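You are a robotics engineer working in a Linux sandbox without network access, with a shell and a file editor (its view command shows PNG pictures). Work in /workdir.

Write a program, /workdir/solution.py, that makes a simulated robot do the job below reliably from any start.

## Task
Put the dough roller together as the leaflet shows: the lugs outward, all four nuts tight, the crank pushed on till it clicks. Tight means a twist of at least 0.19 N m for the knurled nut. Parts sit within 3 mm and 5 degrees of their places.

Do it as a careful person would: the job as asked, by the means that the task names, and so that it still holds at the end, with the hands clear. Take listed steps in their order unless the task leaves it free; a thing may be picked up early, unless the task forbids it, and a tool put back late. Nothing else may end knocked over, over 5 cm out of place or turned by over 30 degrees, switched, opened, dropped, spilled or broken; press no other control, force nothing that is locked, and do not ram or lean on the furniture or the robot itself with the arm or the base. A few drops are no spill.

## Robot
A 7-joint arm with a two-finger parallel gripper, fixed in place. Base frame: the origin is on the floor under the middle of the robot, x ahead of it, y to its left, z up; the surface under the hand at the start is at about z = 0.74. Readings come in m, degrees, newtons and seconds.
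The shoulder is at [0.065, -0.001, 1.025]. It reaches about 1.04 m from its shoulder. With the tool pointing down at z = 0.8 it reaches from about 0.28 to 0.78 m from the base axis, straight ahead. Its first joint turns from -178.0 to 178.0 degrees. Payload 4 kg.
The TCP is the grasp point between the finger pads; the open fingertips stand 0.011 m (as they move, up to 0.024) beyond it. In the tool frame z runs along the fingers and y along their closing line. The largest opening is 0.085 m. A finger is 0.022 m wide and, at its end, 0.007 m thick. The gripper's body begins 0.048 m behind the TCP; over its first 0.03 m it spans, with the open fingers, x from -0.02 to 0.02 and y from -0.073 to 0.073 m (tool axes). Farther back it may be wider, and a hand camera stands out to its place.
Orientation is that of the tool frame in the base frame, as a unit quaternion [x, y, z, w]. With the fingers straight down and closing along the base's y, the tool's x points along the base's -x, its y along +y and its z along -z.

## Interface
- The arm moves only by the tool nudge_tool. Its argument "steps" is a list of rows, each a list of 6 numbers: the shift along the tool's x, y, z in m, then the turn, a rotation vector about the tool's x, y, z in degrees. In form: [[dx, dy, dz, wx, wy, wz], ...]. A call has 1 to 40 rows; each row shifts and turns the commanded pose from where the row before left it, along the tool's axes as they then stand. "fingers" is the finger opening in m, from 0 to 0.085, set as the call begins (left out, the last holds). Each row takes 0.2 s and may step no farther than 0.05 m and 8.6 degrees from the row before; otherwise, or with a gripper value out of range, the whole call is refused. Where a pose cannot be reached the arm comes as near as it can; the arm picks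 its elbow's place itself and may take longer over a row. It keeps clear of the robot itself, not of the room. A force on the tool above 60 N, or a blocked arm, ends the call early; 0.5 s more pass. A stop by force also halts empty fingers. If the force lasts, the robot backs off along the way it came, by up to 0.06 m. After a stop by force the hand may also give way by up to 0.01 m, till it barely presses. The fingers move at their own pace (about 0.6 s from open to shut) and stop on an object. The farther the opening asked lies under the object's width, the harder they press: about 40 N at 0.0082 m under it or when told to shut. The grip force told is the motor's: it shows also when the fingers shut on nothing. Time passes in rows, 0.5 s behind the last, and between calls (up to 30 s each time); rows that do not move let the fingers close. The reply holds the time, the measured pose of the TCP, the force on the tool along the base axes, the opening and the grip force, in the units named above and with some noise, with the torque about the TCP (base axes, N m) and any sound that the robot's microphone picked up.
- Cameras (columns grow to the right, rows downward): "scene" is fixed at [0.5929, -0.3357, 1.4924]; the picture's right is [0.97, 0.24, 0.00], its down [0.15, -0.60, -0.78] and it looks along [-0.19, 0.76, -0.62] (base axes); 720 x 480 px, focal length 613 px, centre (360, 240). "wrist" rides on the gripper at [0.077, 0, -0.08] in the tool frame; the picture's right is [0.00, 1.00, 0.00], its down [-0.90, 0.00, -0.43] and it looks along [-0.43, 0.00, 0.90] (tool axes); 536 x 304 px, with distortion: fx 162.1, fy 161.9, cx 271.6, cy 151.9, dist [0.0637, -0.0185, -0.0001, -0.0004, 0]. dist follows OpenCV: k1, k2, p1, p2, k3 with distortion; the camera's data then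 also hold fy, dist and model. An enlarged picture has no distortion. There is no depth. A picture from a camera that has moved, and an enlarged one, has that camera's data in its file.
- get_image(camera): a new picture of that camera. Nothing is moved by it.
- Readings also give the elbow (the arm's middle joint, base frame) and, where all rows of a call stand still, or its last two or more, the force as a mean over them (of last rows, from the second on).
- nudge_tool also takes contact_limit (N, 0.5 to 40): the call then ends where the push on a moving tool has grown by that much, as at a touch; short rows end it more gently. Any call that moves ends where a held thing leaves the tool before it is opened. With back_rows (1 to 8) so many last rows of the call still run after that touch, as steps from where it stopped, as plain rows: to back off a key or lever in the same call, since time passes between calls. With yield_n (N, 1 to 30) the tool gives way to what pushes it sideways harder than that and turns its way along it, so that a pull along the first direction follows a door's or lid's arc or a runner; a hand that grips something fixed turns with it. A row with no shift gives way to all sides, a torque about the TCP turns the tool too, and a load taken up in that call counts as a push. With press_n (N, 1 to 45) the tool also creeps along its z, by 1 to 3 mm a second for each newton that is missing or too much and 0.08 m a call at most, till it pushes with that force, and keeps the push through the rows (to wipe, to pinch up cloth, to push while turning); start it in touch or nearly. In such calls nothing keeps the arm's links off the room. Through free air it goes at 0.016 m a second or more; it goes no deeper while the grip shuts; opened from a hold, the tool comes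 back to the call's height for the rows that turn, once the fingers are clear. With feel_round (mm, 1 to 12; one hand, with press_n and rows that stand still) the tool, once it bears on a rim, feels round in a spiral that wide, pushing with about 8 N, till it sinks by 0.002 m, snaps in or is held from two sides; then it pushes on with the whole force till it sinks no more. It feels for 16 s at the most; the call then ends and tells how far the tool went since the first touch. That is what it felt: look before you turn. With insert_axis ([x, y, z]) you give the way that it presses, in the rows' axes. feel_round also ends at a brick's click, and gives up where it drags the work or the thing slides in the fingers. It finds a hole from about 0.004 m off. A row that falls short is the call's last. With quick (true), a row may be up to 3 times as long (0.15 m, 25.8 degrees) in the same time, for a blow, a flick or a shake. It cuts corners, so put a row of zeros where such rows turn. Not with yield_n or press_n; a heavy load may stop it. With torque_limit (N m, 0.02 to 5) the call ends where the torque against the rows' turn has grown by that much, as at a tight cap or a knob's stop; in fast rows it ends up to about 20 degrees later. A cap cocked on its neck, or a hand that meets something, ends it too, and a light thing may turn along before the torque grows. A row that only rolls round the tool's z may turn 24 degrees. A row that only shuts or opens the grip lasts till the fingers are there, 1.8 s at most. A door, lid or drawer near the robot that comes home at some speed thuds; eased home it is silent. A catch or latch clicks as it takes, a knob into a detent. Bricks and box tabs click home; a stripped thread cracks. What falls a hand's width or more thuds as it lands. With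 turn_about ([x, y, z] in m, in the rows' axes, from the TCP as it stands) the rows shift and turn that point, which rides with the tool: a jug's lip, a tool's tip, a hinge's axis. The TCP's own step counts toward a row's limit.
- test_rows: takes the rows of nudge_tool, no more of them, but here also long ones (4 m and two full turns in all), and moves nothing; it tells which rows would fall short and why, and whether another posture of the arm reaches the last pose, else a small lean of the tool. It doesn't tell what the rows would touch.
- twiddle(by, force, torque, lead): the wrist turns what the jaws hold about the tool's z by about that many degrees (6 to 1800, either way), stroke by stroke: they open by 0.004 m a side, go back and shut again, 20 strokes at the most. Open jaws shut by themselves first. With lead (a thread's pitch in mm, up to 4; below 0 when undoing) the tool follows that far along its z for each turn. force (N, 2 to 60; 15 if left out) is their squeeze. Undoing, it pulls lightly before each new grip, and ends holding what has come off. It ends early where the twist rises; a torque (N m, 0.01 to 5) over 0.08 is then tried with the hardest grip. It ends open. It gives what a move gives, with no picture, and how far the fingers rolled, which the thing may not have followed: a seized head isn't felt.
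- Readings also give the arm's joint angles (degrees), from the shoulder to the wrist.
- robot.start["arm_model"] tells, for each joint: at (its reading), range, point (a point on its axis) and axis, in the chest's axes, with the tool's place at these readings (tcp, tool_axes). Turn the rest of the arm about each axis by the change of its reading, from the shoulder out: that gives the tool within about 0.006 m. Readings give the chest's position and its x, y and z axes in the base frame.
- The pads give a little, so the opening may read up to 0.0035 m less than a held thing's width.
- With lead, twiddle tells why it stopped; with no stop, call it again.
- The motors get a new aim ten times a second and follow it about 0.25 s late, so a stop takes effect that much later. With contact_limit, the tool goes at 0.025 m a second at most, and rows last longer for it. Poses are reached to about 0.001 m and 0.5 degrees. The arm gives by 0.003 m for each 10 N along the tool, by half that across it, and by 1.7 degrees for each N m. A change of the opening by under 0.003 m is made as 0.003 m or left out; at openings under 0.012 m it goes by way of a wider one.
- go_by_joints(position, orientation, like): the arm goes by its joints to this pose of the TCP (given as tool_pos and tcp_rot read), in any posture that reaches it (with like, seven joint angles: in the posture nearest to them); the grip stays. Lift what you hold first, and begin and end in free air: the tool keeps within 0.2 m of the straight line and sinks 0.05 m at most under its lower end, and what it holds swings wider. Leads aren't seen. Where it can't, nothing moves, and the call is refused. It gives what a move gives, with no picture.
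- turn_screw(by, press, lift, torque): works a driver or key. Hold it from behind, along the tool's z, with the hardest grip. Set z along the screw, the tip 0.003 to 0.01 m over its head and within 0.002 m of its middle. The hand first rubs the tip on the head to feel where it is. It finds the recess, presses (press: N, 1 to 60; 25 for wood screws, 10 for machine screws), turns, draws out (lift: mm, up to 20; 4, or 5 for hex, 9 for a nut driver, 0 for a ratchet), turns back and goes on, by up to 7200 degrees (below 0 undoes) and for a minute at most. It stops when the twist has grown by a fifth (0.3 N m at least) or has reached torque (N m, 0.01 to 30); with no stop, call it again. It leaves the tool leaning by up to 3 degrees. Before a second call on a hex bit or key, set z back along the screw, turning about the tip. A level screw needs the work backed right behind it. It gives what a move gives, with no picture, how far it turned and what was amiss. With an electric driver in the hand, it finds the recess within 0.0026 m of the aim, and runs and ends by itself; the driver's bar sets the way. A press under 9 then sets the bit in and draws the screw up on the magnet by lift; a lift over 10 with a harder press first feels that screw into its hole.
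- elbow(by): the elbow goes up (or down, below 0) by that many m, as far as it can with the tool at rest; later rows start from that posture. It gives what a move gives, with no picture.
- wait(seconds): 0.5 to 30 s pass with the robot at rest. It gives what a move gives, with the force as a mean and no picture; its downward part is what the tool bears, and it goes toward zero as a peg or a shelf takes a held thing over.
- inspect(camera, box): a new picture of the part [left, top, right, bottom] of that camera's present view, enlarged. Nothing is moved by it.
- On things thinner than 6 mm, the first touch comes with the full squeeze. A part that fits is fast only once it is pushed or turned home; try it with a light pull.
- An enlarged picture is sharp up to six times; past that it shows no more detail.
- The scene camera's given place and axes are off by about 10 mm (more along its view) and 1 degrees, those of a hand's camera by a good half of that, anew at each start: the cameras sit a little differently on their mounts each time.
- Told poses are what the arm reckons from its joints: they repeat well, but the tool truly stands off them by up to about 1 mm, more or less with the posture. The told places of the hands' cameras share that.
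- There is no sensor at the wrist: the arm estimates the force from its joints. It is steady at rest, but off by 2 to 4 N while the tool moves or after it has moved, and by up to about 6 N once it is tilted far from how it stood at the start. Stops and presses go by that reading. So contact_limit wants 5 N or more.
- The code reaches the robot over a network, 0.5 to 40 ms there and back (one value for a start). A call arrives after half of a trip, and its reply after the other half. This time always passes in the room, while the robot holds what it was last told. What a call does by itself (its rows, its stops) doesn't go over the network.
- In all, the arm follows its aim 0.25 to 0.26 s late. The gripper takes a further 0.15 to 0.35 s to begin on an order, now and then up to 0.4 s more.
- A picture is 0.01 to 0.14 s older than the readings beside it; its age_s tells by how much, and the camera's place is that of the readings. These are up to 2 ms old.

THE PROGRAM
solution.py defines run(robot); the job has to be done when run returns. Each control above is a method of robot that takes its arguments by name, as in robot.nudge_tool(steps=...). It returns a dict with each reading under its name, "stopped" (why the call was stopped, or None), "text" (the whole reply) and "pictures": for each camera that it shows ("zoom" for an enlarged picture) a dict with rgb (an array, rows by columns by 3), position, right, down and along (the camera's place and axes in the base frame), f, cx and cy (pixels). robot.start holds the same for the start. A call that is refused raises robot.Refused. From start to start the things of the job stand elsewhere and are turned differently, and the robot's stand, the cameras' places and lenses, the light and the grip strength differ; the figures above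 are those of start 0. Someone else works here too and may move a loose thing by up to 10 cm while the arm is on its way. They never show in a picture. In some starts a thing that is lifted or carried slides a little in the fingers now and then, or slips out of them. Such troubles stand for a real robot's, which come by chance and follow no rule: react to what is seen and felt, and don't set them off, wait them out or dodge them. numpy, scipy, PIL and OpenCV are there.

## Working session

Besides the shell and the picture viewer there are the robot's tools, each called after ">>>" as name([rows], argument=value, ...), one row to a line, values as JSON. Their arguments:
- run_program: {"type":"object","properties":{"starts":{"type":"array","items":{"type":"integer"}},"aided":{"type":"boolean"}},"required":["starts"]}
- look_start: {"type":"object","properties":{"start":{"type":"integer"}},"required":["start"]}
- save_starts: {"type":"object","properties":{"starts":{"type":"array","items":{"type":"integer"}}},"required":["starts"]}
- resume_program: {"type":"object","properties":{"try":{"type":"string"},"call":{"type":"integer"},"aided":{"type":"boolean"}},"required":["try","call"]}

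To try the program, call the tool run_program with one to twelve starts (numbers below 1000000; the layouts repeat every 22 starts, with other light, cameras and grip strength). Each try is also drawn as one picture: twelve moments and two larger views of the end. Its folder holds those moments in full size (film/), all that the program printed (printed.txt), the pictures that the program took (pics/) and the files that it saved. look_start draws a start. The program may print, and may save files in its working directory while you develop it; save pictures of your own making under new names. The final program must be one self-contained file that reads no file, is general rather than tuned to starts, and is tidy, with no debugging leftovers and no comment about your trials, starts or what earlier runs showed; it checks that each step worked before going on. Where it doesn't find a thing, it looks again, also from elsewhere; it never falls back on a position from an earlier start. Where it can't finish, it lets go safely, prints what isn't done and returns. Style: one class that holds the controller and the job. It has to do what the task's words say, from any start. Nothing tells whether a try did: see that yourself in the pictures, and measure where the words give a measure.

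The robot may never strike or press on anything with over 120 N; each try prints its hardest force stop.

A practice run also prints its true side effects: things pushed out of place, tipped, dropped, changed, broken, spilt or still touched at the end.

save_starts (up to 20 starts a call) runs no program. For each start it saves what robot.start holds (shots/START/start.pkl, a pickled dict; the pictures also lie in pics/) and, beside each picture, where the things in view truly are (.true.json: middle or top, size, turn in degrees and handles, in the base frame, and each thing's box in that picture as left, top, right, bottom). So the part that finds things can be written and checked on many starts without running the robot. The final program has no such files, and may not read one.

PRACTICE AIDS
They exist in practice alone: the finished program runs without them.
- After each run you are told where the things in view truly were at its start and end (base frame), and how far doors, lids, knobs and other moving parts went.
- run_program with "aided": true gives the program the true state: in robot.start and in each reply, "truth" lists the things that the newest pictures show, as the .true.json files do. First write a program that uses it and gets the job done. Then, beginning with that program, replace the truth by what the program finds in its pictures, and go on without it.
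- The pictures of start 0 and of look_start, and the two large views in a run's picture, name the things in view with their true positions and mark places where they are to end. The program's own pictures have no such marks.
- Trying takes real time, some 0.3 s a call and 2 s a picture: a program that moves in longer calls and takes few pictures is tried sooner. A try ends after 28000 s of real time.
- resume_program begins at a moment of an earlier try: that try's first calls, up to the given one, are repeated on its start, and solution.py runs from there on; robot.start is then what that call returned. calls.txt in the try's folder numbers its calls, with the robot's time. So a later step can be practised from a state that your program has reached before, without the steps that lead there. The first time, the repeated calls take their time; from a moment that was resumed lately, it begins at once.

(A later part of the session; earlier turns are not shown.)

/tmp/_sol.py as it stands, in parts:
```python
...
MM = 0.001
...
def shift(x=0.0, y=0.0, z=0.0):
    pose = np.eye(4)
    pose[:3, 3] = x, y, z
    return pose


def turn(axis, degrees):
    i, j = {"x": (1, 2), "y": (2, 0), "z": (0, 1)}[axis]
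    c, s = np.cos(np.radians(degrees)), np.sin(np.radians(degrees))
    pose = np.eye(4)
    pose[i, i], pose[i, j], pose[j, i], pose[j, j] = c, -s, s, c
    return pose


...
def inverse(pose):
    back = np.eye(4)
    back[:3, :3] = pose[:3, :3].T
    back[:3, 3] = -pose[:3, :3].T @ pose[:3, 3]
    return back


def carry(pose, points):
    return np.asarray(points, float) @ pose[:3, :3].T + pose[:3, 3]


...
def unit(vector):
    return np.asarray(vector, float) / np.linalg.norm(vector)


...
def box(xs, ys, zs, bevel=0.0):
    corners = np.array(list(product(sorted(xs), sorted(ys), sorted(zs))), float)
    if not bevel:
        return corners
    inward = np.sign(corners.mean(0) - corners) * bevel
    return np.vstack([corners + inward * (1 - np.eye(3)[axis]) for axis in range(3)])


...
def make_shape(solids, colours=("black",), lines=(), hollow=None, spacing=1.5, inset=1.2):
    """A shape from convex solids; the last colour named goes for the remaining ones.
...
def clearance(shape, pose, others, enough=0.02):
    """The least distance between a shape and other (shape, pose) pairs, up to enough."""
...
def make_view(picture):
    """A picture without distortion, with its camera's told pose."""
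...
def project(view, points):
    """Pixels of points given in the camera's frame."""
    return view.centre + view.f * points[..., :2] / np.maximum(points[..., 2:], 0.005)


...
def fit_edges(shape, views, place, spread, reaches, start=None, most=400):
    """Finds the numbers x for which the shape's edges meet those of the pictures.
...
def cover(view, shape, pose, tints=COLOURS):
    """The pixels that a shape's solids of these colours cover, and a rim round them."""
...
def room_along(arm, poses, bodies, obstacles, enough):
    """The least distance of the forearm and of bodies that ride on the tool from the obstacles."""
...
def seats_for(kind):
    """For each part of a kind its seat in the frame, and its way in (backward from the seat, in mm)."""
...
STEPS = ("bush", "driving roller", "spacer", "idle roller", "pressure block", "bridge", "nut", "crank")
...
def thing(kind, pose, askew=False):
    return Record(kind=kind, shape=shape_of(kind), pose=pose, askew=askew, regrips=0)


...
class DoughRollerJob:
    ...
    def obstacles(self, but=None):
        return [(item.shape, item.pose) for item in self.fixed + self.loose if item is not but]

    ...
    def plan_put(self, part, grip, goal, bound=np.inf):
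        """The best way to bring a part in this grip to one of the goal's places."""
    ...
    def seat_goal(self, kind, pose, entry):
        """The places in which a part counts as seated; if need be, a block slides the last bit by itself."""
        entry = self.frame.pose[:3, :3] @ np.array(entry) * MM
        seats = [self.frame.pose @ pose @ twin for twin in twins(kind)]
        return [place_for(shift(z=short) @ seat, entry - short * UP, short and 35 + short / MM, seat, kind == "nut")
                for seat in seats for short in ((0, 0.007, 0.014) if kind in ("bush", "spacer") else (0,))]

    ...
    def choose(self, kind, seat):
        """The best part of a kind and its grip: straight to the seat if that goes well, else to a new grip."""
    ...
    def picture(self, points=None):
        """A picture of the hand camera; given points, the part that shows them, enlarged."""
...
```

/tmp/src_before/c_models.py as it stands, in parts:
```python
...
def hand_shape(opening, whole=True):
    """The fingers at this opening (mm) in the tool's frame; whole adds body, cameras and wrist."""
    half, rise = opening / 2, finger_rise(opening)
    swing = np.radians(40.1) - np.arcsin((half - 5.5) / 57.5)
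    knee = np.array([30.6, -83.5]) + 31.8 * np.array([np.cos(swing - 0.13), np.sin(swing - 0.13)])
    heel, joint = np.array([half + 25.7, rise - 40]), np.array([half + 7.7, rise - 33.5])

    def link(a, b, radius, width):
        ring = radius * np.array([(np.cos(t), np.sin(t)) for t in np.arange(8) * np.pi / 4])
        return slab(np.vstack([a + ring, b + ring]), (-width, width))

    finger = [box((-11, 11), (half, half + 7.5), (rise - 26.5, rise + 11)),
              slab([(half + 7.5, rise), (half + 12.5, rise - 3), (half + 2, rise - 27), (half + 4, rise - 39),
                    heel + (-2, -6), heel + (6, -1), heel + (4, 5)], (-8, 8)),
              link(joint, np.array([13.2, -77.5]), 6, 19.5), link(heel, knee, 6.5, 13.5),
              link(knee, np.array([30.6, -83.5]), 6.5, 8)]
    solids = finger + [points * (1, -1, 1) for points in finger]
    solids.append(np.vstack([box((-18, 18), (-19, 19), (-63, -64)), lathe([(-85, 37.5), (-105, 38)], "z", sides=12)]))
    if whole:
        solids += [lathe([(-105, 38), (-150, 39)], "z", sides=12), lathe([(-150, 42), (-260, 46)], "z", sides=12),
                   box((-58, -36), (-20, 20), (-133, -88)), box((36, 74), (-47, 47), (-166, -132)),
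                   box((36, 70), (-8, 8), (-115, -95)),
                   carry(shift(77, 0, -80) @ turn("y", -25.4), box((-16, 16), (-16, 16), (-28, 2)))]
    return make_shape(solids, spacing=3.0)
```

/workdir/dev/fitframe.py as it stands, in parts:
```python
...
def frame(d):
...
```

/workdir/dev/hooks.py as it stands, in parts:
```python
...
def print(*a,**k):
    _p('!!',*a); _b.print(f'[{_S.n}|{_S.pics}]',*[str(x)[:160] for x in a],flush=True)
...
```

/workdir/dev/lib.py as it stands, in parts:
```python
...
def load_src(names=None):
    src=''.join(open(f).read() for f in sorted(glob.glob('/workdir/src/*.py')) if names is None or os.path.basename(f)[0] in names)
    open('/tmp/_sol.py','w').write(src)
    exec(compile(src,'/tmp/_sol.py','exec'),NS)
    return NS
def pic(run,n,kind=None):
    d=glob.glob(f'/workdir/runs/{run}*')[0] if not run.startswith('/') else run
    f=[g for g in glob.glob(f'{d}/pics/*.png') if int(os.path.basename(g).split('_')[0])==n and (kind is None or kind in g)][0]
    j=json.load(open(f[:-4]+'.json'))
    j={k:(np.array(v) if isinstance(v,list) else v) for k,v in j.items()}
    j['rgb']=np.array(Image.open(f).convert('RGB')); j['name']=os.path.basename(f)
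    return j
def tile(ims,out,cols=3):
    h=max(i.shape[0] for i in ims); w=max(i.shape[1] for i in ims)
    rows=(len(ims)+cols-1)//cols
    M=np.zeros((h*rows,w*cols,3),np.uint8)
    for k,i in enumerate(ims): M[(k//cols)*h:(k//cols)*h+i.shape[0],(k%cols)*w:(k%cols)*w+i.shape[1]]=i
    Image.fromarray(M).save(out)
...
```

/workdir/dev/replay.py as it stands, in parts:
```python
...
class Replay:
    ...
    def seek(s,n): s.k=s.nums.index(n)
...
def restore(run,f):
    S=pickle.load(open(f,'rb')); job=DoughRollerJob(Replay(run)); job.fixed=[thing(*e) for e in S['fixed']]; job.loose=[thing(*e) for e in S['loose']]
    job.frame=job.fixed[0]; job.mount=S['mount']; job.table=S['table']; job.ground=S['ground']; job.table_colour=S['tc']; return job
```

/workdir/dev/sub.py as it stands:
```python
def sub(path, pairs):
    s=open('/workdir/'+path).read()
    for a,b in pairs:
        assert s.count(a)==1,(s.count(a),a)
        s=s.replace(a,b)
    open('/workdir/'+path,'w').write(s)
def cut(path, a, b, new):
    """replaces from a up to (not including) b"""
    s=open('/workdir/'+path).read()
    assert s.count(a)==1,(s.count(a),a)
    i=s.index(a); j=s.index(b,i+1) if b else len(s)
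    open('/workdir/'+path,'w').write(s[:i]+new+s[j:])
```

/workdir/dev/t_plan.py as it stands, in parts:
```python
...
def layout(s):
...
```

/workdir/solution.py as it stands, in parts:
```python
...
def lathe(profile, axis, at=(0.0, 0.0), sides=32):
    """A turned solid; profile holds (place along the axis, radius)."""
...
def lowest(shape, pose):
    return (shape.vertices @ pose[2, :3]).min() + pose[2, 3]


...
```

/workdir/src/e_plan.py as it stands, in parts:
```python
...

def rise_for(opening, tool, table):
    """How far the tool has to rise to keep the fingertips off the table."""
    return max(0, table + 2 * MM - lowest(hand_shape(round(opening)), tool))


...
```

View /workdir/dev/m.png

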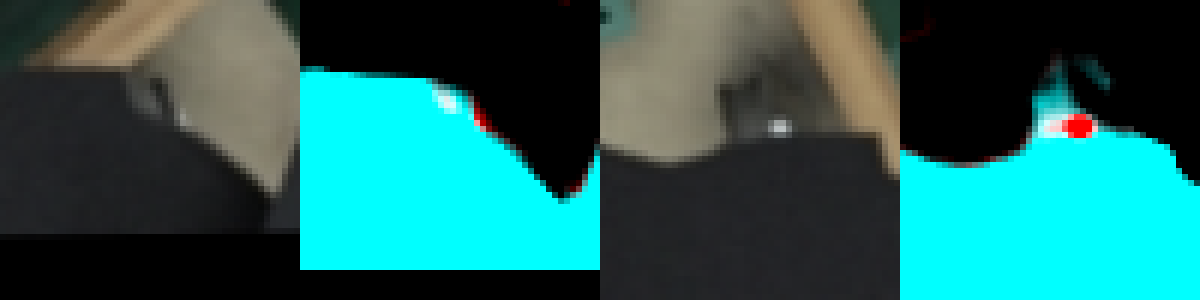

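```bash
cd /workdir; python3 -c "import mujoco; print(mujoco.__version__)"; cat > dev/r1000f.py <<'EOF'
from replay import *
job=restore('020_start1000','/tmp/j1000a.pkl')
ims=[]
for n in (71,99,262):
    job.robot.seek(n); v=job.picture()
    m=cover(v,*v.hand).astype(np.uint8); m=cv2.erode(m,np.ones((5,5),np.uint8))
    im=cv2.resize(np.clip(v.rgb*1.5,0,255).astype(np.uint8),None,fx=3,fy=3,interpolation=cv2.INTER_CUBIC)
    c,_=cv2.findContours(cv2.resize(m,None,fx=3,fy=3,interpolation=cv2.INTER_NEAREST),cv2.RETR_LIST,cv2.CHAIN_APPROX_NONE)
    cv2.drawContours(im,c,-1,(255,0,255),1); ims.append(im[520:,200:1400])
tile(ims,'/workdir/dev/m.png',1)
EOF
cd dev; python3 r1000f.py
```

```text
3.10.0
```

View /workdir/dev/m.png

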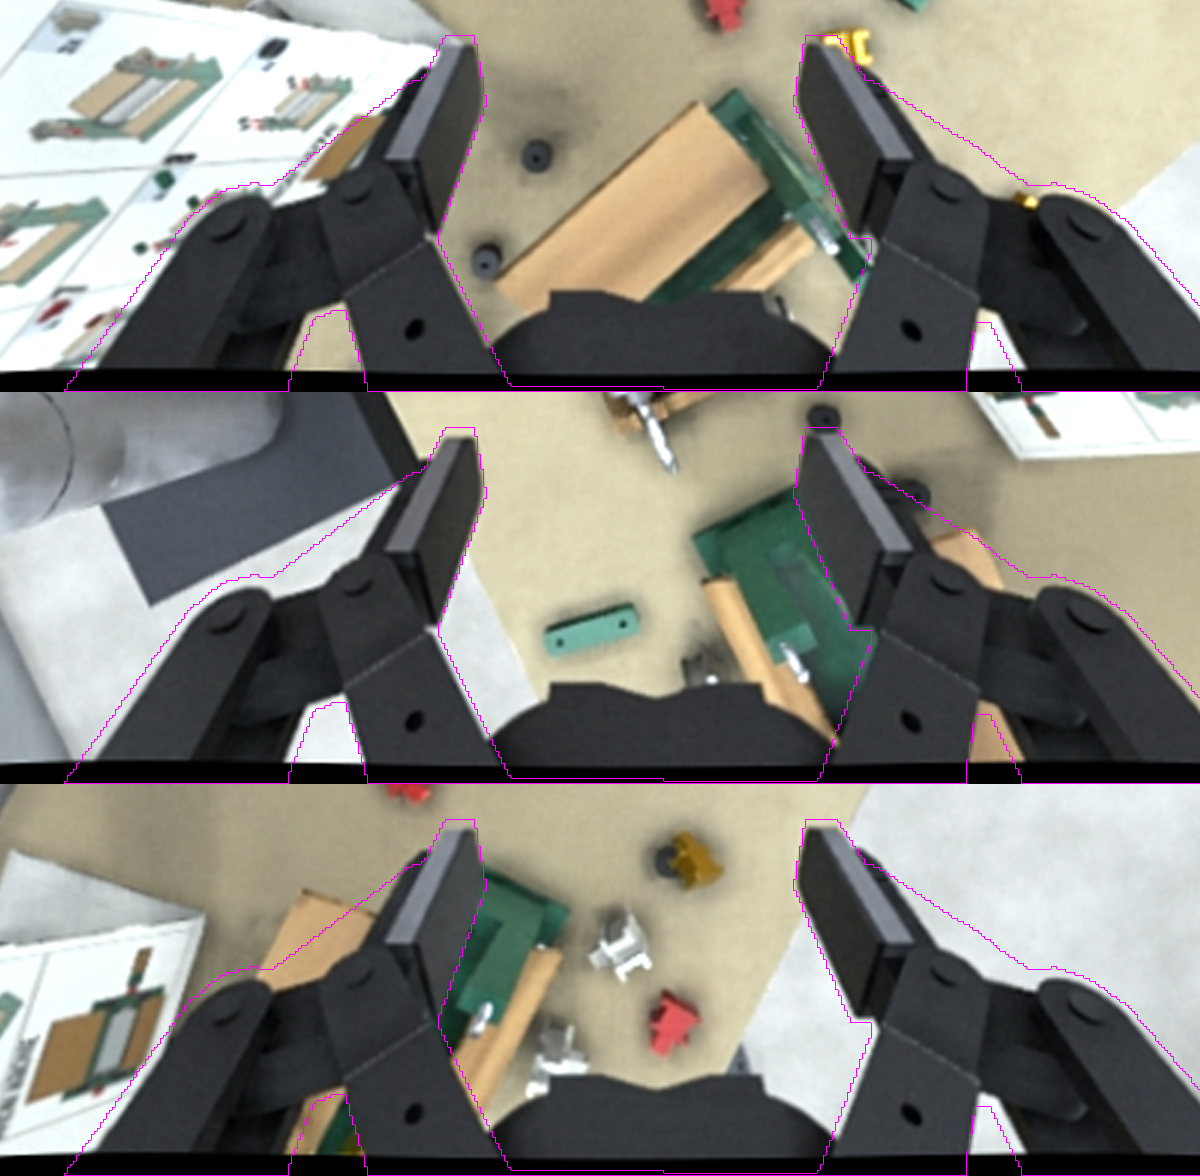

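```bash
cd /workdir; python3 - <<'EOF'
import sys; sys.path.insert(0,'dev')
from sub import *
sub('src/c_models.py',[("""                   carry(shift(77, 0, -80) @ turn("y", -25.4), box((-16, 16), (-16, 16), (-28, 2)))]
""","""                   carry(shift(77, 0, -80) @ turn("y", -25.4), box((-16, 16), (-16, 16), (-28, 2)))]
    else:
        solids.append(box((0, 37), (-14, 14), (-57, -85)))
"""),('''    """The fingers at this opening (mm) in the tool's frame; whole adds body, cameras and wrist."""''',
'''    """The hand at this opening (mm) in the tool's frame: whole, with cameras and wrist, or as its camera sees it."""''')])
EOF
cat > dev/palm.py <<'EOF'
from replay import *
ims=[]
for d in sorted(glob.glob('/workdir/runs/01[89]_*')):
    S=pickle.load(open(d+'/states.pkl','rb'))
    P=sorted(glob.glob(d+'/pics/*.png'),key=lambda f:int(os.path.basename(f).split('_')[0])); P=[f for f in P if not os.path.basename(f).startswith('000_')]
    k=[k for k in S if 'wrist' in P[k-1] and k>10][0]; st=S[k]
    v=make_view(pic(d,int(os.path.basename(P[k-1]).split('_')[0]))); v.pose=st['pose']
    m=cover(v,hand_shape(st['opening'],False),st['tool']).astype(np.uint8); m=cv2.erode(m,np.ones((5,5),np.uint8))
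    im=cv2.resize(np.clip(v.rgb*1.3,0,255).astype(np.uint8),None,fx=2,fy=2,interpolation=cv2.INTER_CUBIC)
    c,_=cv2.findContours(cv2.resize(m,None,fx=2,fy=2,interpolation=cv2.INTER_NEAREST),cv2.RETR_LIST,cv2.CHAIN_APPROX_NONE)
    cv2.drawContours(im,c,-1,(255,0,255),1); ims.append(im[330:,300:800])
tile(ims,'/workdir/dev/m.png',3)
EOF
cd dev; python3 palm.py
```

```text
(no output)
```

View /workdir/dev/m.png

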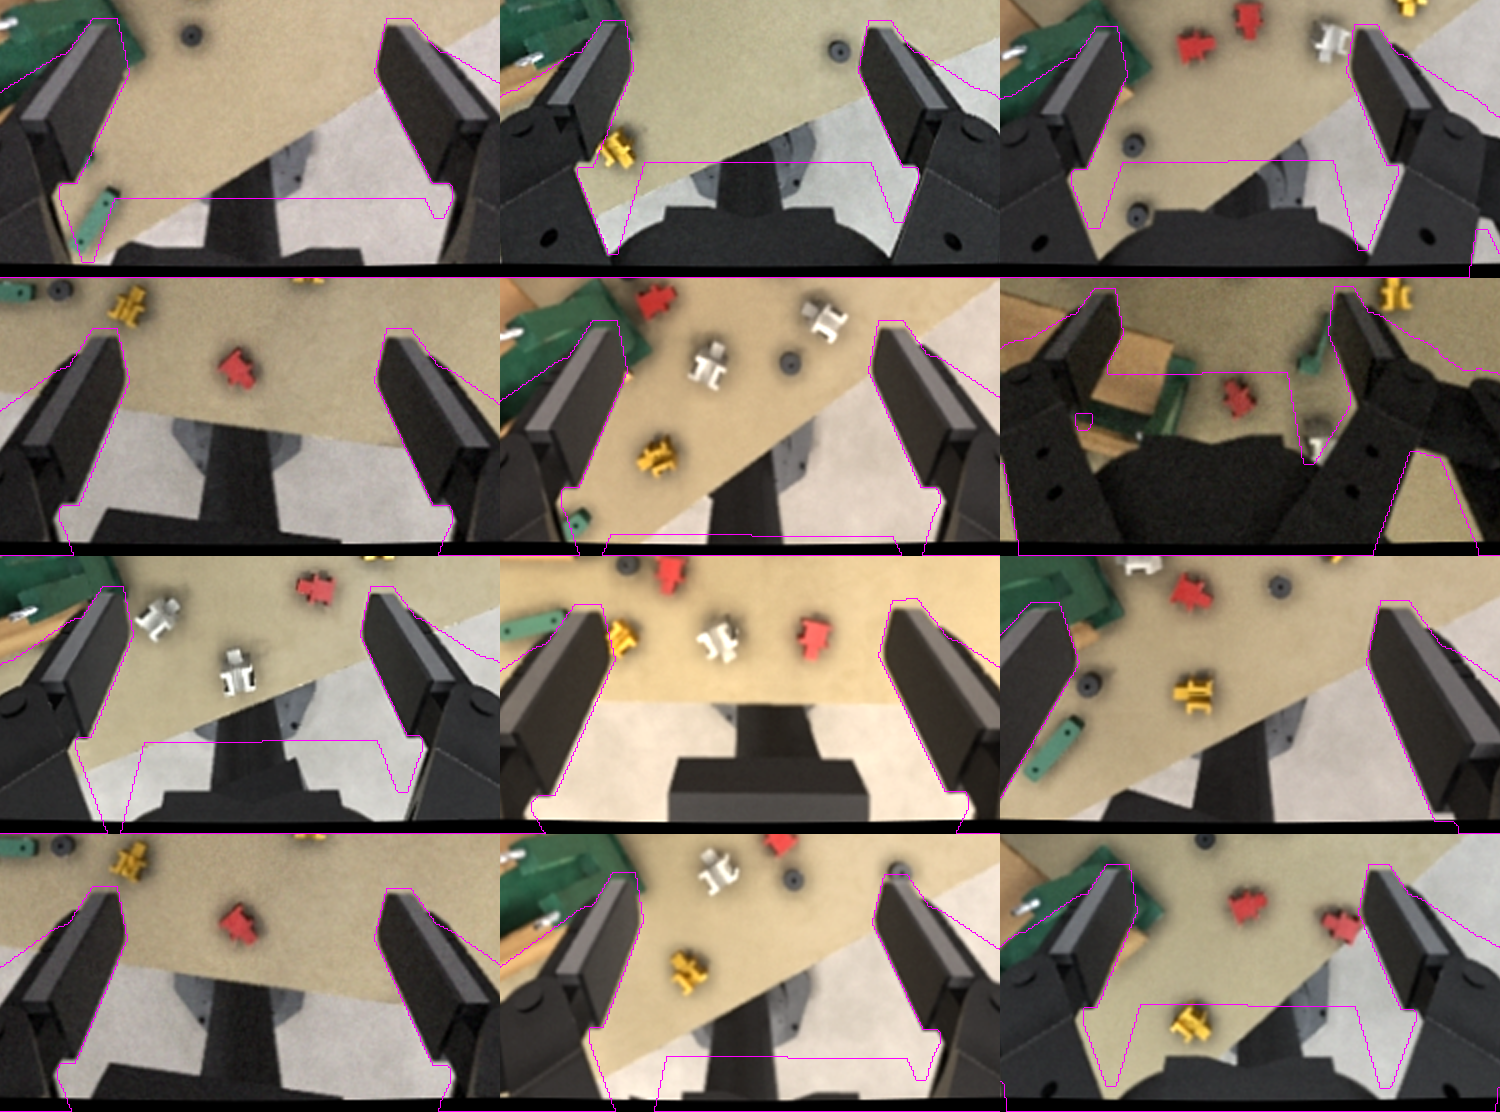

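```bash
cd /workdir; cat > dev/palm2.py <<'EOF'
from replay import *
D=sorted(glob.glob('/workdir/runs/01[89]_*'))
obs={0:[(117,247),(362,250)],1:[(166,208),(333,210)],2:[(153,210),(315,208)],5:[(143,159),(282,158)],6:[(163,237),(342,235)],11:[(165,224),(330,224)]}
for side in (0,1):
    A=np.zeros((3,3)); b=np.zeros(3)
    for i,px in obs.items():
        d=D[i]; S=pickle.load(open(d+'/states.pkl','rb'))
        P=sorted(glob.glob(d+'/pics/*.png'),key=lambda f:int(os.path.basename(f).split('_')[0])); P=[f for f in P if not os.path.basename(f).startswith('000_')]
        k=[k for k in S if 'wrist' in P[k-1] and k>10][0]; st=S[k]
        v=make_view(pic(d,int(os.path.basename(P[k-1]).split('_')[0])))
        C=inverse(st['tool'])@st['pose']; p=(np.array(px[side])+(300,330)+.5)/2-.5
        r=unit(C[:3,:3]@np.r_[(p-v.centre)/v.f,1]); M=np.eye(3)-np.outer(r,r); A+=M; b+=M@C[:3,3]
        if not side: print(np.round(C[:3,3]*1e3,1),np.round(r,3))
    print(np.linalg.solve(A,b)*1e3)
EOF
cd dev; python3 palm2.py
```

```text
[ 68.2  -2.3 -74.5] [-0.874 -0.289  0.389]
[ 75.6  -2.2 -82.6] [-0.87  -0.18   0.459]
[ 78.4   2.2 -84.8] [-0.861 -0.223  0.457]
[ 77.7   6.8 -96.1] [-0.795 -0.257  0.55 ]
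[ 76.9  -2.4 -81.2] [-0.889 -0.182  0.421]
[ 78.9  -0.1 -84.1] [-0.877 -0.196  0.439]
[ 19.88700137 -14.04769277 -54.05305913]
[  8.92107012  15.69367084 -48.38674341]
```

```bash
cd /workdir; python3 - <<'EOF'
import sys; sys.path.insert(0,'dev')
from sub import *
sub('src/c_models.py',[("""    else:
        solids.append(box((0, 37), (-14, 14), (-57, -85)))
""","")])
EOF
cat > dev/palm3.py <<'EOF'
"""clearance of a palm at -48 in the plans in use"""
import sys; sys.argv=sys.argv[:1]
from t_plan import *
palm=make_shape([box((-20,20),(-15,15),(-48,-70))],spacing=2.0)
for s in (0,3,7,10,17):
    job=layout(s); P=job.frame.pose; out=[]
    for kind in STEPS:
        for pose,entry in seats_for(kind):
            seat=job.seat_goal(kind,pose,entry)
            for it in range(4):
                if not any(p.kind==kind for p in job.loose): break
                plan=job.choose(kind,seat)
                if plan is None: break
                put=job.plan_put(plan.part,plan.grip,plan.goal); obs=job.obstacles(plan.part)
                c=[min(room_along(job.arm,w,[(palm,np.eye(4))],obs,.03) for w in (x.loaded,x.empty)) for x in (plan.pick,put)]
                out.append(f'{kind[:6]} {c[0]*1e3:.0f}/{c[1]*1e3:.0f}/{clearance(palm,put.tool,[(plan.part.shape,put.place)],.03)*1e3:.0f}')
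                plan.part.pose=put.place; plan.part.regrips+=1
                if plan.final: job.loose=[p for p in job.loose if p is not plan.part]; break
            job.fixed.append(thing(kind,P@pose))
    print(s,', '.join(out),flush=True)
EOF
PYTHONPATH=dev python3 dev/palm3.py
```

```text
Traceback (most recent call last):
  File "/workdir/dev/palm3.py", line 3, in <module>
    from t_plan import *
  File "/workdir/dev/t_plan.py", line 3, in <module>
    from lib import *
  File "/workdir/dev/lib.py", line 2, in <module>
    import numpy as np, cv2
ModuleNotFoundError: No module named 'cv2'
```

```bash
cd /workdir; time python3 dev/palm3.py
```

```text
0 bush 30/10/30, bush 30/30/30, bush 30/10/30, drivin 30/30/30, spacer 30/14/30, spacer 30/0/30, idle r 30/30/30, pressu 30/30/30, pressu 27/30/30, pressu 30/30/30, bridge 30/30/30, bridge 30/30/30, nut 30/30/30, nut 30/30/30, nut 30/30/30, nut 30/30/30, crank 30/-1/30
3 bush 30/10/30, bush 30/30/30, bush 30/10/30, drivin 30/30/30, spacer 30/14/30, spacer 30/6/30, idle r 30/30/30, pressu 30/30/30, pressu 28/30/30, bridge 30/30/30, bridge 30/30/30, nut 30/30/30, nut 30/30/30, nut 30/30/30, nut 30/30/30, crank 30/-0/30
7 bush 30/10/30, bush 30/30/30, bush 30/10/30, drivin 30/30/30, spacer 30/14/30, spacer 14/-5/30, idle r 30/30/30, pressu 30/30/30, pressu 30/30/30, bridge 30/30/30, bridge 30/30/30, nut 30/30/30, nut 30/30/30, nut 30/30/30, nut 26/30/30, crank 30/-1/30
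10 bush 30/10/30, bush 30/5/30, drivin 30/30/30, spacer 30/14/30, spacer 29/6/30, idle r 30/30/30, pressu 30/30/30, pressu 15/30/30, pressu 30/30/30, bridge 30/30/30, bridge 30/30/30, nut 30/30/30, nut 30/30/30, nut 30/30/30, nut 30/30/30, nut 15/30/30, nut 30/30/30, crank 30/30/30, crank 30/-0/30
17 bush 30/10/30, bush 30/10/30, drivin 30/30/30, spacer 30/19/30, spacer -0/30/30, spacer 30/6/30, idle r 30/30/30, pressu 30/30/30, pressu 30/30/30, pressu 30/30/30, bridge 30/30/30, bridge 30/30/30, nut 30/30/30, nut 30/30/30, nut 30/30/30, nut 30/30/30, crank 21/3/30
real	2m56.995s
user	3m58.261s
sys	0m0.084s
```

```bash
cd /workdir; cat src/*.py | diff - solution.py; ls /tmp/j1000*
```

```text
324c324
<     """The hand at this opening (mm) in the tool's frame: whole, with cameras and wrist, or as its camera sees it."""
---
>     """The fingers at this opening (mm) in the tool's frame; whole adds body, cameras and wrist."""
/tmp/j1000a.pkl
/tmp/j1000b.pkl
```

```bash
cd /workdir; cat dev/chkhand.py; ls runs/006_start2/pics | grep png | tr '\n' ' '; cat runs/006_start2/printed.txt | head -20
```

```text
import sys; sys.path.insert(0,'/workdir/dev')
from lib import *
globals().update(load_src('abcd'))
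def T(p,q):
    t=shift(*p); t[:3,:3]=Rotation.from_quat(q).as_matrix(); return t
L=[(20,46,[0.5002, -0.2705, 0.9508],[0.924, -0.384, 0.002, 0.001]),(24,46,[0.4999, -0.2704, 0.9507],[0.381, 0.925, 0.0, -0.002]),(28,46,[0.4999, -0.2702, 0.9491],[0.924, 0.383, 0.001, -0.001])]
V=[make_view(pic('006',n)) for n,*_ in L]
for v,l in zip(V,L): v.T=T(l[2],l[3])
sh=hand_shape(46)
def pl(x,v): return shift(*x)@v.T, v.told
best=None
for dx in (-.015,0,.015):
  for dy in (-.015,0,.015):
    r=fit_edges(sh,V,pl,[.01]*3,[.012,.008,.004,.002],[dx,dy,0])
    if best is None or r[1]>best[1]: best=r
x=best[0]; print(best)
ims=[overlay(v,[(sh,pl(x,v)[0])],1.6)[60:,330:870] for v in V]
m=np.load('dev/m2.npy')
for n,op,p,q in ((7,85,[0.4999, -0.2702, 0.9497],[0.881, 0.364, 0.277, -0.117]),(12,46,[0.4996, -0.27, 0.9499],[0.881, 0.366, 0.279, -0.113]),(16,15,[0.5005, -0.2693, 0.9498],[0.881, 0.364, 0.277, -0.117])):
    v=make_view(pic('006',n)); v.pose=v.told@twist(m)
    v.rgb=np.clip((v.rgb/255.)**0.6*255,0,255).astype(np.uint8)
    ims.append(overlay(v,[(hand_shape(op,False),T(p,q))],3)[430:,270:810])
tile(ims,'dev/m.png')
000_scene.png 000_wrist.png 006_zoom.png 007_zoom.png 011_zoom.png 012_zoom.png 015_zoom.png 016_zoom.png 020_zoom.png 024_zoom.png 028_zoom.png 0.085 0.0851 [0.4999, -0.2702, 0.9497] [0.881, 0.364, 0.277, -0.117]
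0.046 0.0464 [0.4996, -0.27, 0.9499] [0.881, 0.366, 0.279, -0.113]
0.015 0.0152 [0.5005, -0.2693, 0.9498] [0.881, 0.364, 0.277, -0.117]
0.046 0.046 [0.5002, -0.2705, 0.9508] [0.924, -0.384, 0.002, 0.001]
0.046 0.046 [0.4999, -0.2704, 0.9507] [0.381, 0.925, 0.0, -0.002]
0.046 0.046 [0.4999, -0.2702, 0.9491] [0.924, 0.383, 0.001, -0.001]
0.0002 [0. 0. 0.] [0. 0. 0.] [-0.4, -2.0, -0.7]
0.0002 [0. 0. 0.] [0. 0. 0.] [-0.3, -2.2, -0.8]
0.0002 [ 0.92 -0.07  0.  ] [ 0.78 -0.07  0.  ] [-0.2, -2.1, -0.8]
0.0005 [-0.07  0.07  0.  ] [0. 0. 0.] [-0.2, -2.0, -0.8]
-0.0002 [-0.07  0.07  0.  ] [-0.07  0.07  0.  ] [-0.2, -2.0, -0.7]
-0.0002 [0. 0. 0.] [0. 0. 0.] [-0.3, -2.0, -0.8]
-0.0005 [-0.92 -0.07 -0.1 ] [-0.78 -0.07 -0.1 ] [-0.6, -1.6, -0.7]
0.001 [ 1.27 -0.14  0.1 ] [ 1.06 -0.07  0.1 ] [-0.5, -2.2, -1.1]
-0.001 [-1.34 -0.07  0.3 ] [-1.2  -0.07  0.3 ] [-0.1, -2.0, -0.7]
0.003 [ 3.75  0.35 -0.3 ] [ 3.54  0.42 -0.4 ] [-0.8, -2.2, -1.1]
-0.003 [-3.32 -0.21  0.1 ] [-3.11 -0.28  0.2 ] [-0.1, -1.4, -1.1]
[0.5, -0.27, 0.9491] [0.924, 0.383, 0.001, -0.001] [0.0, -1.1, -1.0] [-14.5, 34.1, 29.2, 80.9, -17.2, 69.4, 90.7]
[0.5, -0.27, 0.9491] [0.924, 0.383, 0.001, -0.001] [0.1, -1.1, -0.9] [-14.5, 34.1, 29.2, 80.9, -17.2, 69.4, 90.7]
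[0.5, -0.2701, 0.9491] [0.924, 0.383, 0.001, -0.001] [0.1, -1.2, -1.2] [-14.5, 34.1, 29.2, 80.9, -17.2, 69.4, 90.7]
```

```bash
cd /workdir; cat > dev/chkpalm.py <<'EOF'
import sys; sys.path.insert(0,'/workdir/dev')
from lib import *
globals().update(load_src('abcd'))
def T(p,q):
    t=shift(*p); t[:3,:3]=Rotation.from_quat(q).as_matrix(); return t
L=[(20,46,[0.5002, -0.2705, 0.9508],[0.924, -0.384, 0.002, 0.001]),(24,46,[0.4999, -0.2704, 0.9507],[0.381, 0.925, 0.0, -0.002]),(28,46,[0.4999, -0.2702, 0.9491],[0.924, 0.383, 0.001, -0.001])]
V=[make_view(pic('006',n)) for n,*_ in L]
for v,l in zip(V,L): v.T=T(l[2],l[3])
sh=hand_shape(46)
def pl(x,v): return shift(*x)@v.T, v.told
best=max((fit_edges(sh,V,pl,[.01]*3,[.012,.008,.004,.002],[dx,dy,0]) for dx in (-.015,0,.015) for dy in (-.015,0,.015)),key=lambda r:r[1])
x=best[0]; print(best)
for n,op,p,q in ((6,85,[0.4999, -0.2702, 0.9497],[0.881, 0.364, 0.277, -0.117]),(11,46,[0.4996, -0.27, 0.9499],[0.881, 0.366, 0.279, -0.113])):
    v=make_view(pic('006',n)); v.T=T(p,q); V.append(v)
ims=[]
for v in V:
    v.rgb=np.clip((v.rgb/255.)**0.55*255,0,255).astype(np.uint8); pose=shift(*x)@v.T
    im=cv2.resize(v.rgb,None,fx=2,fy=2,interpolation=cv2.INTER_CUBIC)
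    for z,c in ((-48,(255,0,0)),(-63,(0,255,0))):
        P=project(v,carry(inverse(v.pose)@pose,np.array([(-20,-15,z),(20,-15,z),(20,15,z),(-20,15,z)])*MM))
        cv2.polylines(im,[((P+.5)*2-.5).round().astype(np.int32)],True,c,1)
    m=((P.mean(0))*2).astype(int); ims.append(im[max(0,m[1]-220):m[1]+260,max(0,m[0]-260):m[0]+260])
tile(ims,'dev/m.png')
EOF
python3 dev/chkpalm.py
```

```text
(array([ 0.02218504,  0.03923717, -0.05378659]), np.float32(0.16462667), 1132)
```

View /workdir/dev/m.png

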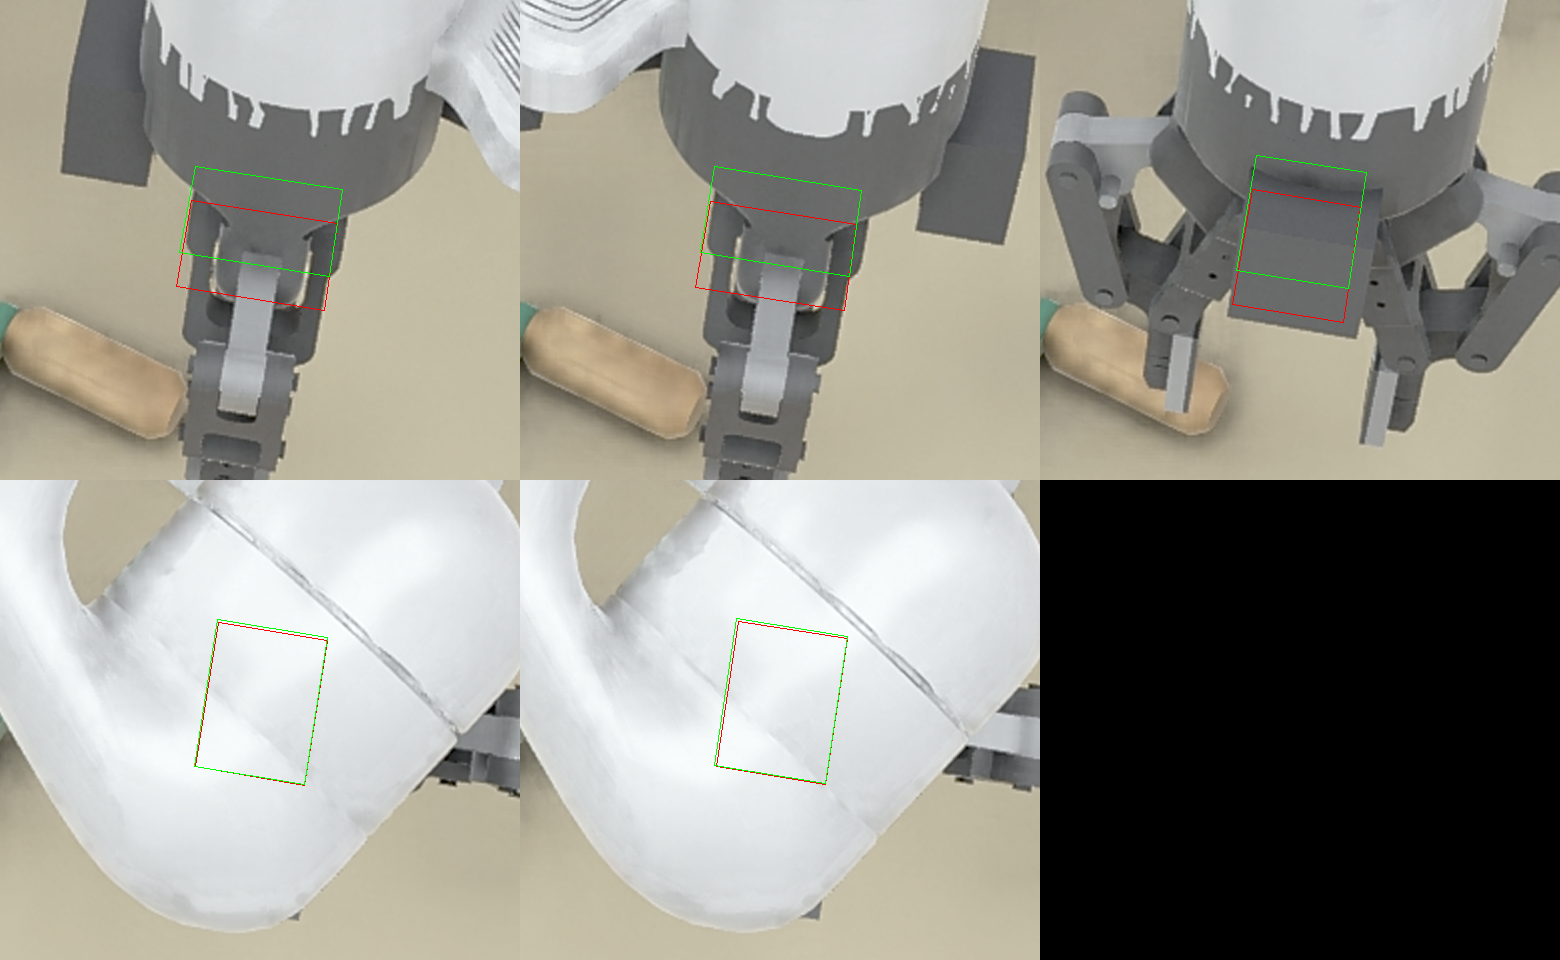

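```bash
cd /workdir; git init -q 2>/dev/null; mkdir -p dev/old; cp -r src dev/old/src_020; rm -rf .git; sed -i 's/The hand at this opening (mm) in the tool.s frame: whole, with cameras and wrist, or as its camera sees it./The fingers at this opening (mm) in the tool'"'"'s frame; whole adds body, cameras and wrist./' src/c_models.py; cat src/*.py | diff - solution.py && echo same
(OMP_NUM_THREADS=1 OPENBLAS_NUM_THREADS=1 python3 dev/t_plan.py $(seq 0 19) > /tmp/plan_before.txt 2>&1 &) ; sleep 8
python3 - <<'EOF'
import sys; sys.path.insert(0,'dev')
from sub import *
sub('src/c_models.py',[("""    solids.append(np.vstack([box((-18, 18), (-19, 19), (-63, -64)), lathe([(-85, 37.5), (-105, 38)], "z", sides=12)]))
""","""    solids.append(np.vstack([box((-11, 11), (-16, 16), (-48, -49)), box((-20, 20), (-19, 19), (-53, -78))]))
    solids.append(np.vstack([box((-18, 18), (-19, 19), (-63, -64)), lathe([(-85, 37.5), (-105, 38)], "z", sides=12)]))
""")])
sub('src/e_plan.py',[('''def rise_for(opening, tool, table):
    """How far the tool has to rise to keep the fingertips off the table."""
    return max(0, table + 2 * MM - lowest(hand_shape(round(opening)), tool))
''','''def rise_for(width, tool, table):
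    """How far the tool has to rise to keep the fingertips off the table, shut on this width or just off it."""
    return max(0, table + 2 * MM - min(lowest(hand_shape(round(width + slack)), tool) for slack in (0, 6)))
''')])
EOF
time OMP_NUM_THREADS=1 OPENBLAS_NUM_THREADS=1 timeout 570 python3 dev/t_plan.py $(seq 0 19) > /tmp/plan_after.txt 2>&1; tail -3 /tmp/plan_after.txt
```

```text
same
  bush            STAGE w44 cost 32 | pick r0.67 lean 0->42 j4 46 j7 -18 c3 | put lean 0->-165 j4 97 j7 74 c27 | 3.1s
  bush            seat  w15 cost 24 | pick r0.50 lean 10->-75 j4 112 j7 -28 c0 | put lean 10->0 j4 62 j7 123 c6 | 1.5s
  driving roller  seat  w44 cost 19 | pick r0.61 lean 0->86 j4 68 j7 -119 c0 | put lean 45->-90 j4 128 j7 -101 c15 | 7.5s
real	9m30.010s
user	9m27.329s
sys	0m0.104s
```

```bash
cd /workdir; pgrep -af t_plan; cat > dev/cmp_plan.py <<'EOF'
import re,sys
def load(f):
    out={}; s=None
    for l in open(f):
        if l.startswith('== start'): s=int(l.split()[-1]); out[s]=[]
        else: out[s].append(re.sub(r' \| [\d.]+s$','',l.rstrip()))
    return out
a,b=load(sys.argv[1]),load(sys.argv[2])
import difflib
for s in sorted(set(a)&set(b)):
    d=[l for l in difflib.unified_diff(a[s],b[s],n=0,lineterm='') if l[0] in '+-' and l[:3] not in('+++','---')]
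    print('== start',s,len(a[s]),len(b[s])); print('\n'.join(d[:14]))
EOF
python3 dev/cmp_plan.py /tmp/plan_before.txt /tmp/plan_after.txt | cut -c1-130; grep -c "NO PLAN" /tmp/plan_before.txt /tmp/plan_after.txt
```

```text
== start 0 17 17
-  spacer          seat  w44 cost 15 | pick r0.72 lean 5->-123 j4 37 j7 -8 c0 | put lean 5->-90 j4 86 j7 2 c14
+  spacer          seat  w44 cost 14 | pick r0.72 lean 0->147 j4 18 j7 -7 c0 | put lean 0->-180 j4 80 j7 2 c4
-  crank           seat  w24 cost 22 | pick r0.70 lean 0->90 j4 33 j7 -79 c0 | put lean 0->90 j4 81 j7 -85 c18
+  crank           seat  w24 cost 24 | pick r0.70 lean 10->0 j4 25 j7 -73 c0 | put lean 10->0 j4 79 j7 -73 c12
== start 1 17 17
-  crank           seat  w24 cost 16 | pick r0.67 lean 5->-23 j4 49 j7 -96 c0 | put lean 5->0 j4 91 j7 -78 c13
+  crank           seat  w24 cost 19 | pick r0.67 lean 10->-23 j4 50 j7 -91 c0 | put lean 10->0 j4 90 j7 -71 c12
== start 2 18 19
-  spacer          seat  w44 cost 29 | pick r0.77 lean 15->-106 j4 41 j7 -9 c0 | put lean 15->-90 j4 120 j7 15 c27
+  spacer          STAGE w44 cost 18 | pick r0.77 lean 15->-106 j4 41 j7 -9 c0 | put lean 15->-100 j4 84 j7 10 c15
+  spacer          seat  w44 cost 4 | pick r0.63 lean 0->170 j4 62 j7 6 c0 | put lean 0->180 j4 104 j7 8 c4
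== start 3 16 16
-  crank           seat  w24 cost 16 | pick r0.56 lean 5->-12 j4 81 j7 -85 c0 | put lean 5->0 j4 93 j7 -83 c13
+  crank           seat  w24 cost 18 | pick r0.56 lean 10->-12 j4 81 j7 -78 c0 | put lean 10->0 j4 92 j7 -76 c12
== start 4 15 15

== start 5 15 15

== start 6 18 18
-  crank           STAGE w24 cost 25 | pick r0.73 lean 10->-173 j4 30 j7 -68 c0 | put lean 10->-125 j4 114 j7 32 c17
-  crank           seat  w24 cost 13 | pick r0.46 lean 5->55 j4 97 j7 16 c0 | put lean 5->0 j4 71 j7 -56 c12
+  crank           STAGE w24 cost 26 | pick r0.73 lean 10->-173 j4 30 j7 -68 c0 | put lean 10->-125 j4 114 j7 32 c17
+  crank           seat  w24 cost 16 | pick r0.46 lean 10->55 j4 92 j7 14 c0 | put lean 10->0 j4 67 j7 -53 c12
== start 7 16 17
-  spacer          seat  w44 cost 29 | pick r0.65 lean 10->18 j4 35 j7 -34 c0 | put lean 10->-90 j4 88 j7 -130 c26
+  spacer          STAGE w44 cost 18 | pick r0.65 lean 10->18 j4 35 j7 -34 c0 | put lean 10->20 j4 55 j7 -7 c16
+  spacer          seat  w44 cost 8 | pick r0.59 lean 0->20 j4 72 j7 -8 c0 | put lean 0->-90 j4 77 j7 -140 c8
-  crank           seat  w24 cost 17 | pick r0.68 lean 0->127 j4 44 j7 1 c0 | put lean 0->90 j4 74 j7 -48 c17
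+  crank           seat  w24 cost 28 | pick r0.68 lean 5->37 j4 29 j7 1 c0 | put lean 5->0 j4 69 j7 -44 c24
== start 8 17 17
-  crank           seat  w24 cost 16 | pick r0.69 lean 5->-33 j4 43 j7 -90 c0 | put lean 5->0 j4 83 j7 -63 c12
+  crank           seat  w24 cost 18 | pick r0.69 lean 10->-33 j4 43 j7 -86 c0 | put lean 10->0 j4 80 j7 -58 c12
== start 9 17 18
-  spacer          seat  w44 cost 25 | pick r0.73 lean 5->-101 j4 26 j7 149 c0 | put lean 5->90 j4 100 j7 -24 c14
+  spacer          STAGE w44 cost 20 | pick r0.73 lean 10->-101 j4 39 j7 146 c0 | put lean 10->100 j4 39 j7 3 c15
+  spacer          seat  w44 cost 5 | pick r0.63 lean 0->-170 j4 60 j7 3 c0 | put lean 0->180 j4 105 j7 -27 c5
-  crank           seat  w24 cost 17 | pick r0.48 lean 5->1 j4 99 j7 -86 c0 | put lean 5->0 j4 111 j7 -104 c13
+  crank           seat  w24 cost 16 | pick r0.48 lean 20->1 j4 99 j7 -59 c0 | put lean 20->0 j4 116 j7 -71 c8
== start 10 19 19
-  crank           STAGE w24 cost 41 | pick r0.78 lean 15->-172 j4 32 j7 -28 c0 | put lean 15->-170 j4 93 j7 -15 c34
-  crank           seat  w24 cost 12 | pick r0.59 lean 5->10 j4 63 j7 -8 c0 | put lean 5->0 j4 40 j7 -33 c11
+  crank           STAGE w24 cost 54 | pick r0.78 lean 15->-172 j4 32 j7 -28 c0 | put lean 15->-170 j4 93 j7 -15 c46
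+  crank           seat  w24 cost 25 | pick r0.59 lean 5->10 j4 63 j7 -8 c0 | put lean 5->0 j4 40 j7 -33 c24
== start 11 16 16
-  crank           seat  w24 cost 19 | pick r0.69 lean 0->112 j4 38 j7 -49 c0 | put lean 0->90 j4 77 j7 -75 c18
+  crank           seat  w24 cost 31 | pick r0.69 lean 5->22 j4 28 j7 -47 c0 | put lean 5->0 j4 75 j7 -70 c25
== start 12 18 18
-  crank           seat  w24 cost 16 | pick r0.47 lean 5->-35 j4 101 j7 -81 c0 | put lean 5->0 j4 86 j7 -67 c12
+  crank           seat  w24 cost 18 | pick r0.47 lean 10->-35 j4 101 j7 -72 c0 | put lean 10->0 j4 84 j7 -62 c12
== start 13 18 18
-  crank           seat  w24 cost 14 | pick r0.64 lean 5->32 j4 52 j7 -38 c0 | put lean 5->0 j4 83 j7 -74 c13
+  crank           seat  w24 cost 17 | pick r0.64 lean 10->32 j4 44 j7 -36 c0 | put lean 10->0 j4 81 j7 -69 c12
== start 14 18 4
-  spacer          seat  w15 cost 21 | pick r0.58 lean 10->-142 j4 97 j7 -7 c0 | put lean 10->180 j4 80 j7 -102 c5
-  spacer          STAGE w36 cost 26 | pick r0.66 lean 5->25 j4 41 j7 -38 c0 | put lean 5->-155 j4 95 j7 74 c8
-  spacer          seat  w44 cost 5 | pick r0.49 lean 0->-155 j4 97 j7 -6 c0 | put lean 0->180 j4 69 j7 23 c5
-  idle roller     seat  w44 cost 6 | pick r0.69 lean 0->86 j4 40 j7 -115 c0 | put lean 0->90 j4 76 j7 -78 c2
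-  pressure block  seat  w15 cost 19 | pick r0.59 lean 0->55 j4 80 j7 3 c0 | put lean 0->-0 j4 77 j7 -90 c5
-  pressure block  seat  w15 cost 27 | pick r0.56 lean 10->-24 j4 79 j7 112 c3 | put lean 10->0 j4 56 j7 121 c5
-  bridge          seat  w22 cost 18 | pick r0.59 lean 5->-3 j4 84 j7 52 c0 | put lean 5->-90 j4 88 j7 3 c11
-  bridge          seat  w22 cost 4 | pick r0.40 lean 0->-143 j4 115 j7 23 c0 | put lean 0->-180 j4 65 j7 22 c3
-  nut             seat  w26 cost 0 | pick r0.36 lean 0->166 j4 122 j7 1 c0 | put lean 0->-105 j4 67 j7 77 c0
-  nut             seat  w26 cost 0 | pick r0.64 lean 0->-178 j4 58 j7 -2 c0 | put lean 0->-105 j4 81 j7 78 c0
-  nut             seat  w26 cost 0 | pick r0.49 lean 0->-178 j4 97 j7 -5 c0 | put lean 0->-120 j4 71 j7 83 c0
-  nut             seat  w26 cost 1 | pick r0.45 lean 0->25 j4 106 j7 -47 c0 | put lean 0->150 j4 55 j7 81 c0
-  crank           STAGE w8 cost 33 | pick r0.78 lean 25->-87 j4 39 j7 35 c0 | put lean 25->-45 j4 88 j7 126 c23
-  crank           seat  w24 cost 13 | pick r0.50 lean 5->45 j4 88 j7 2 c0 | put lean 5->0 j4 63 j7 -60 c12
/tmp/plan_before.txt:1
/tmp/plan_after.txt:0
```

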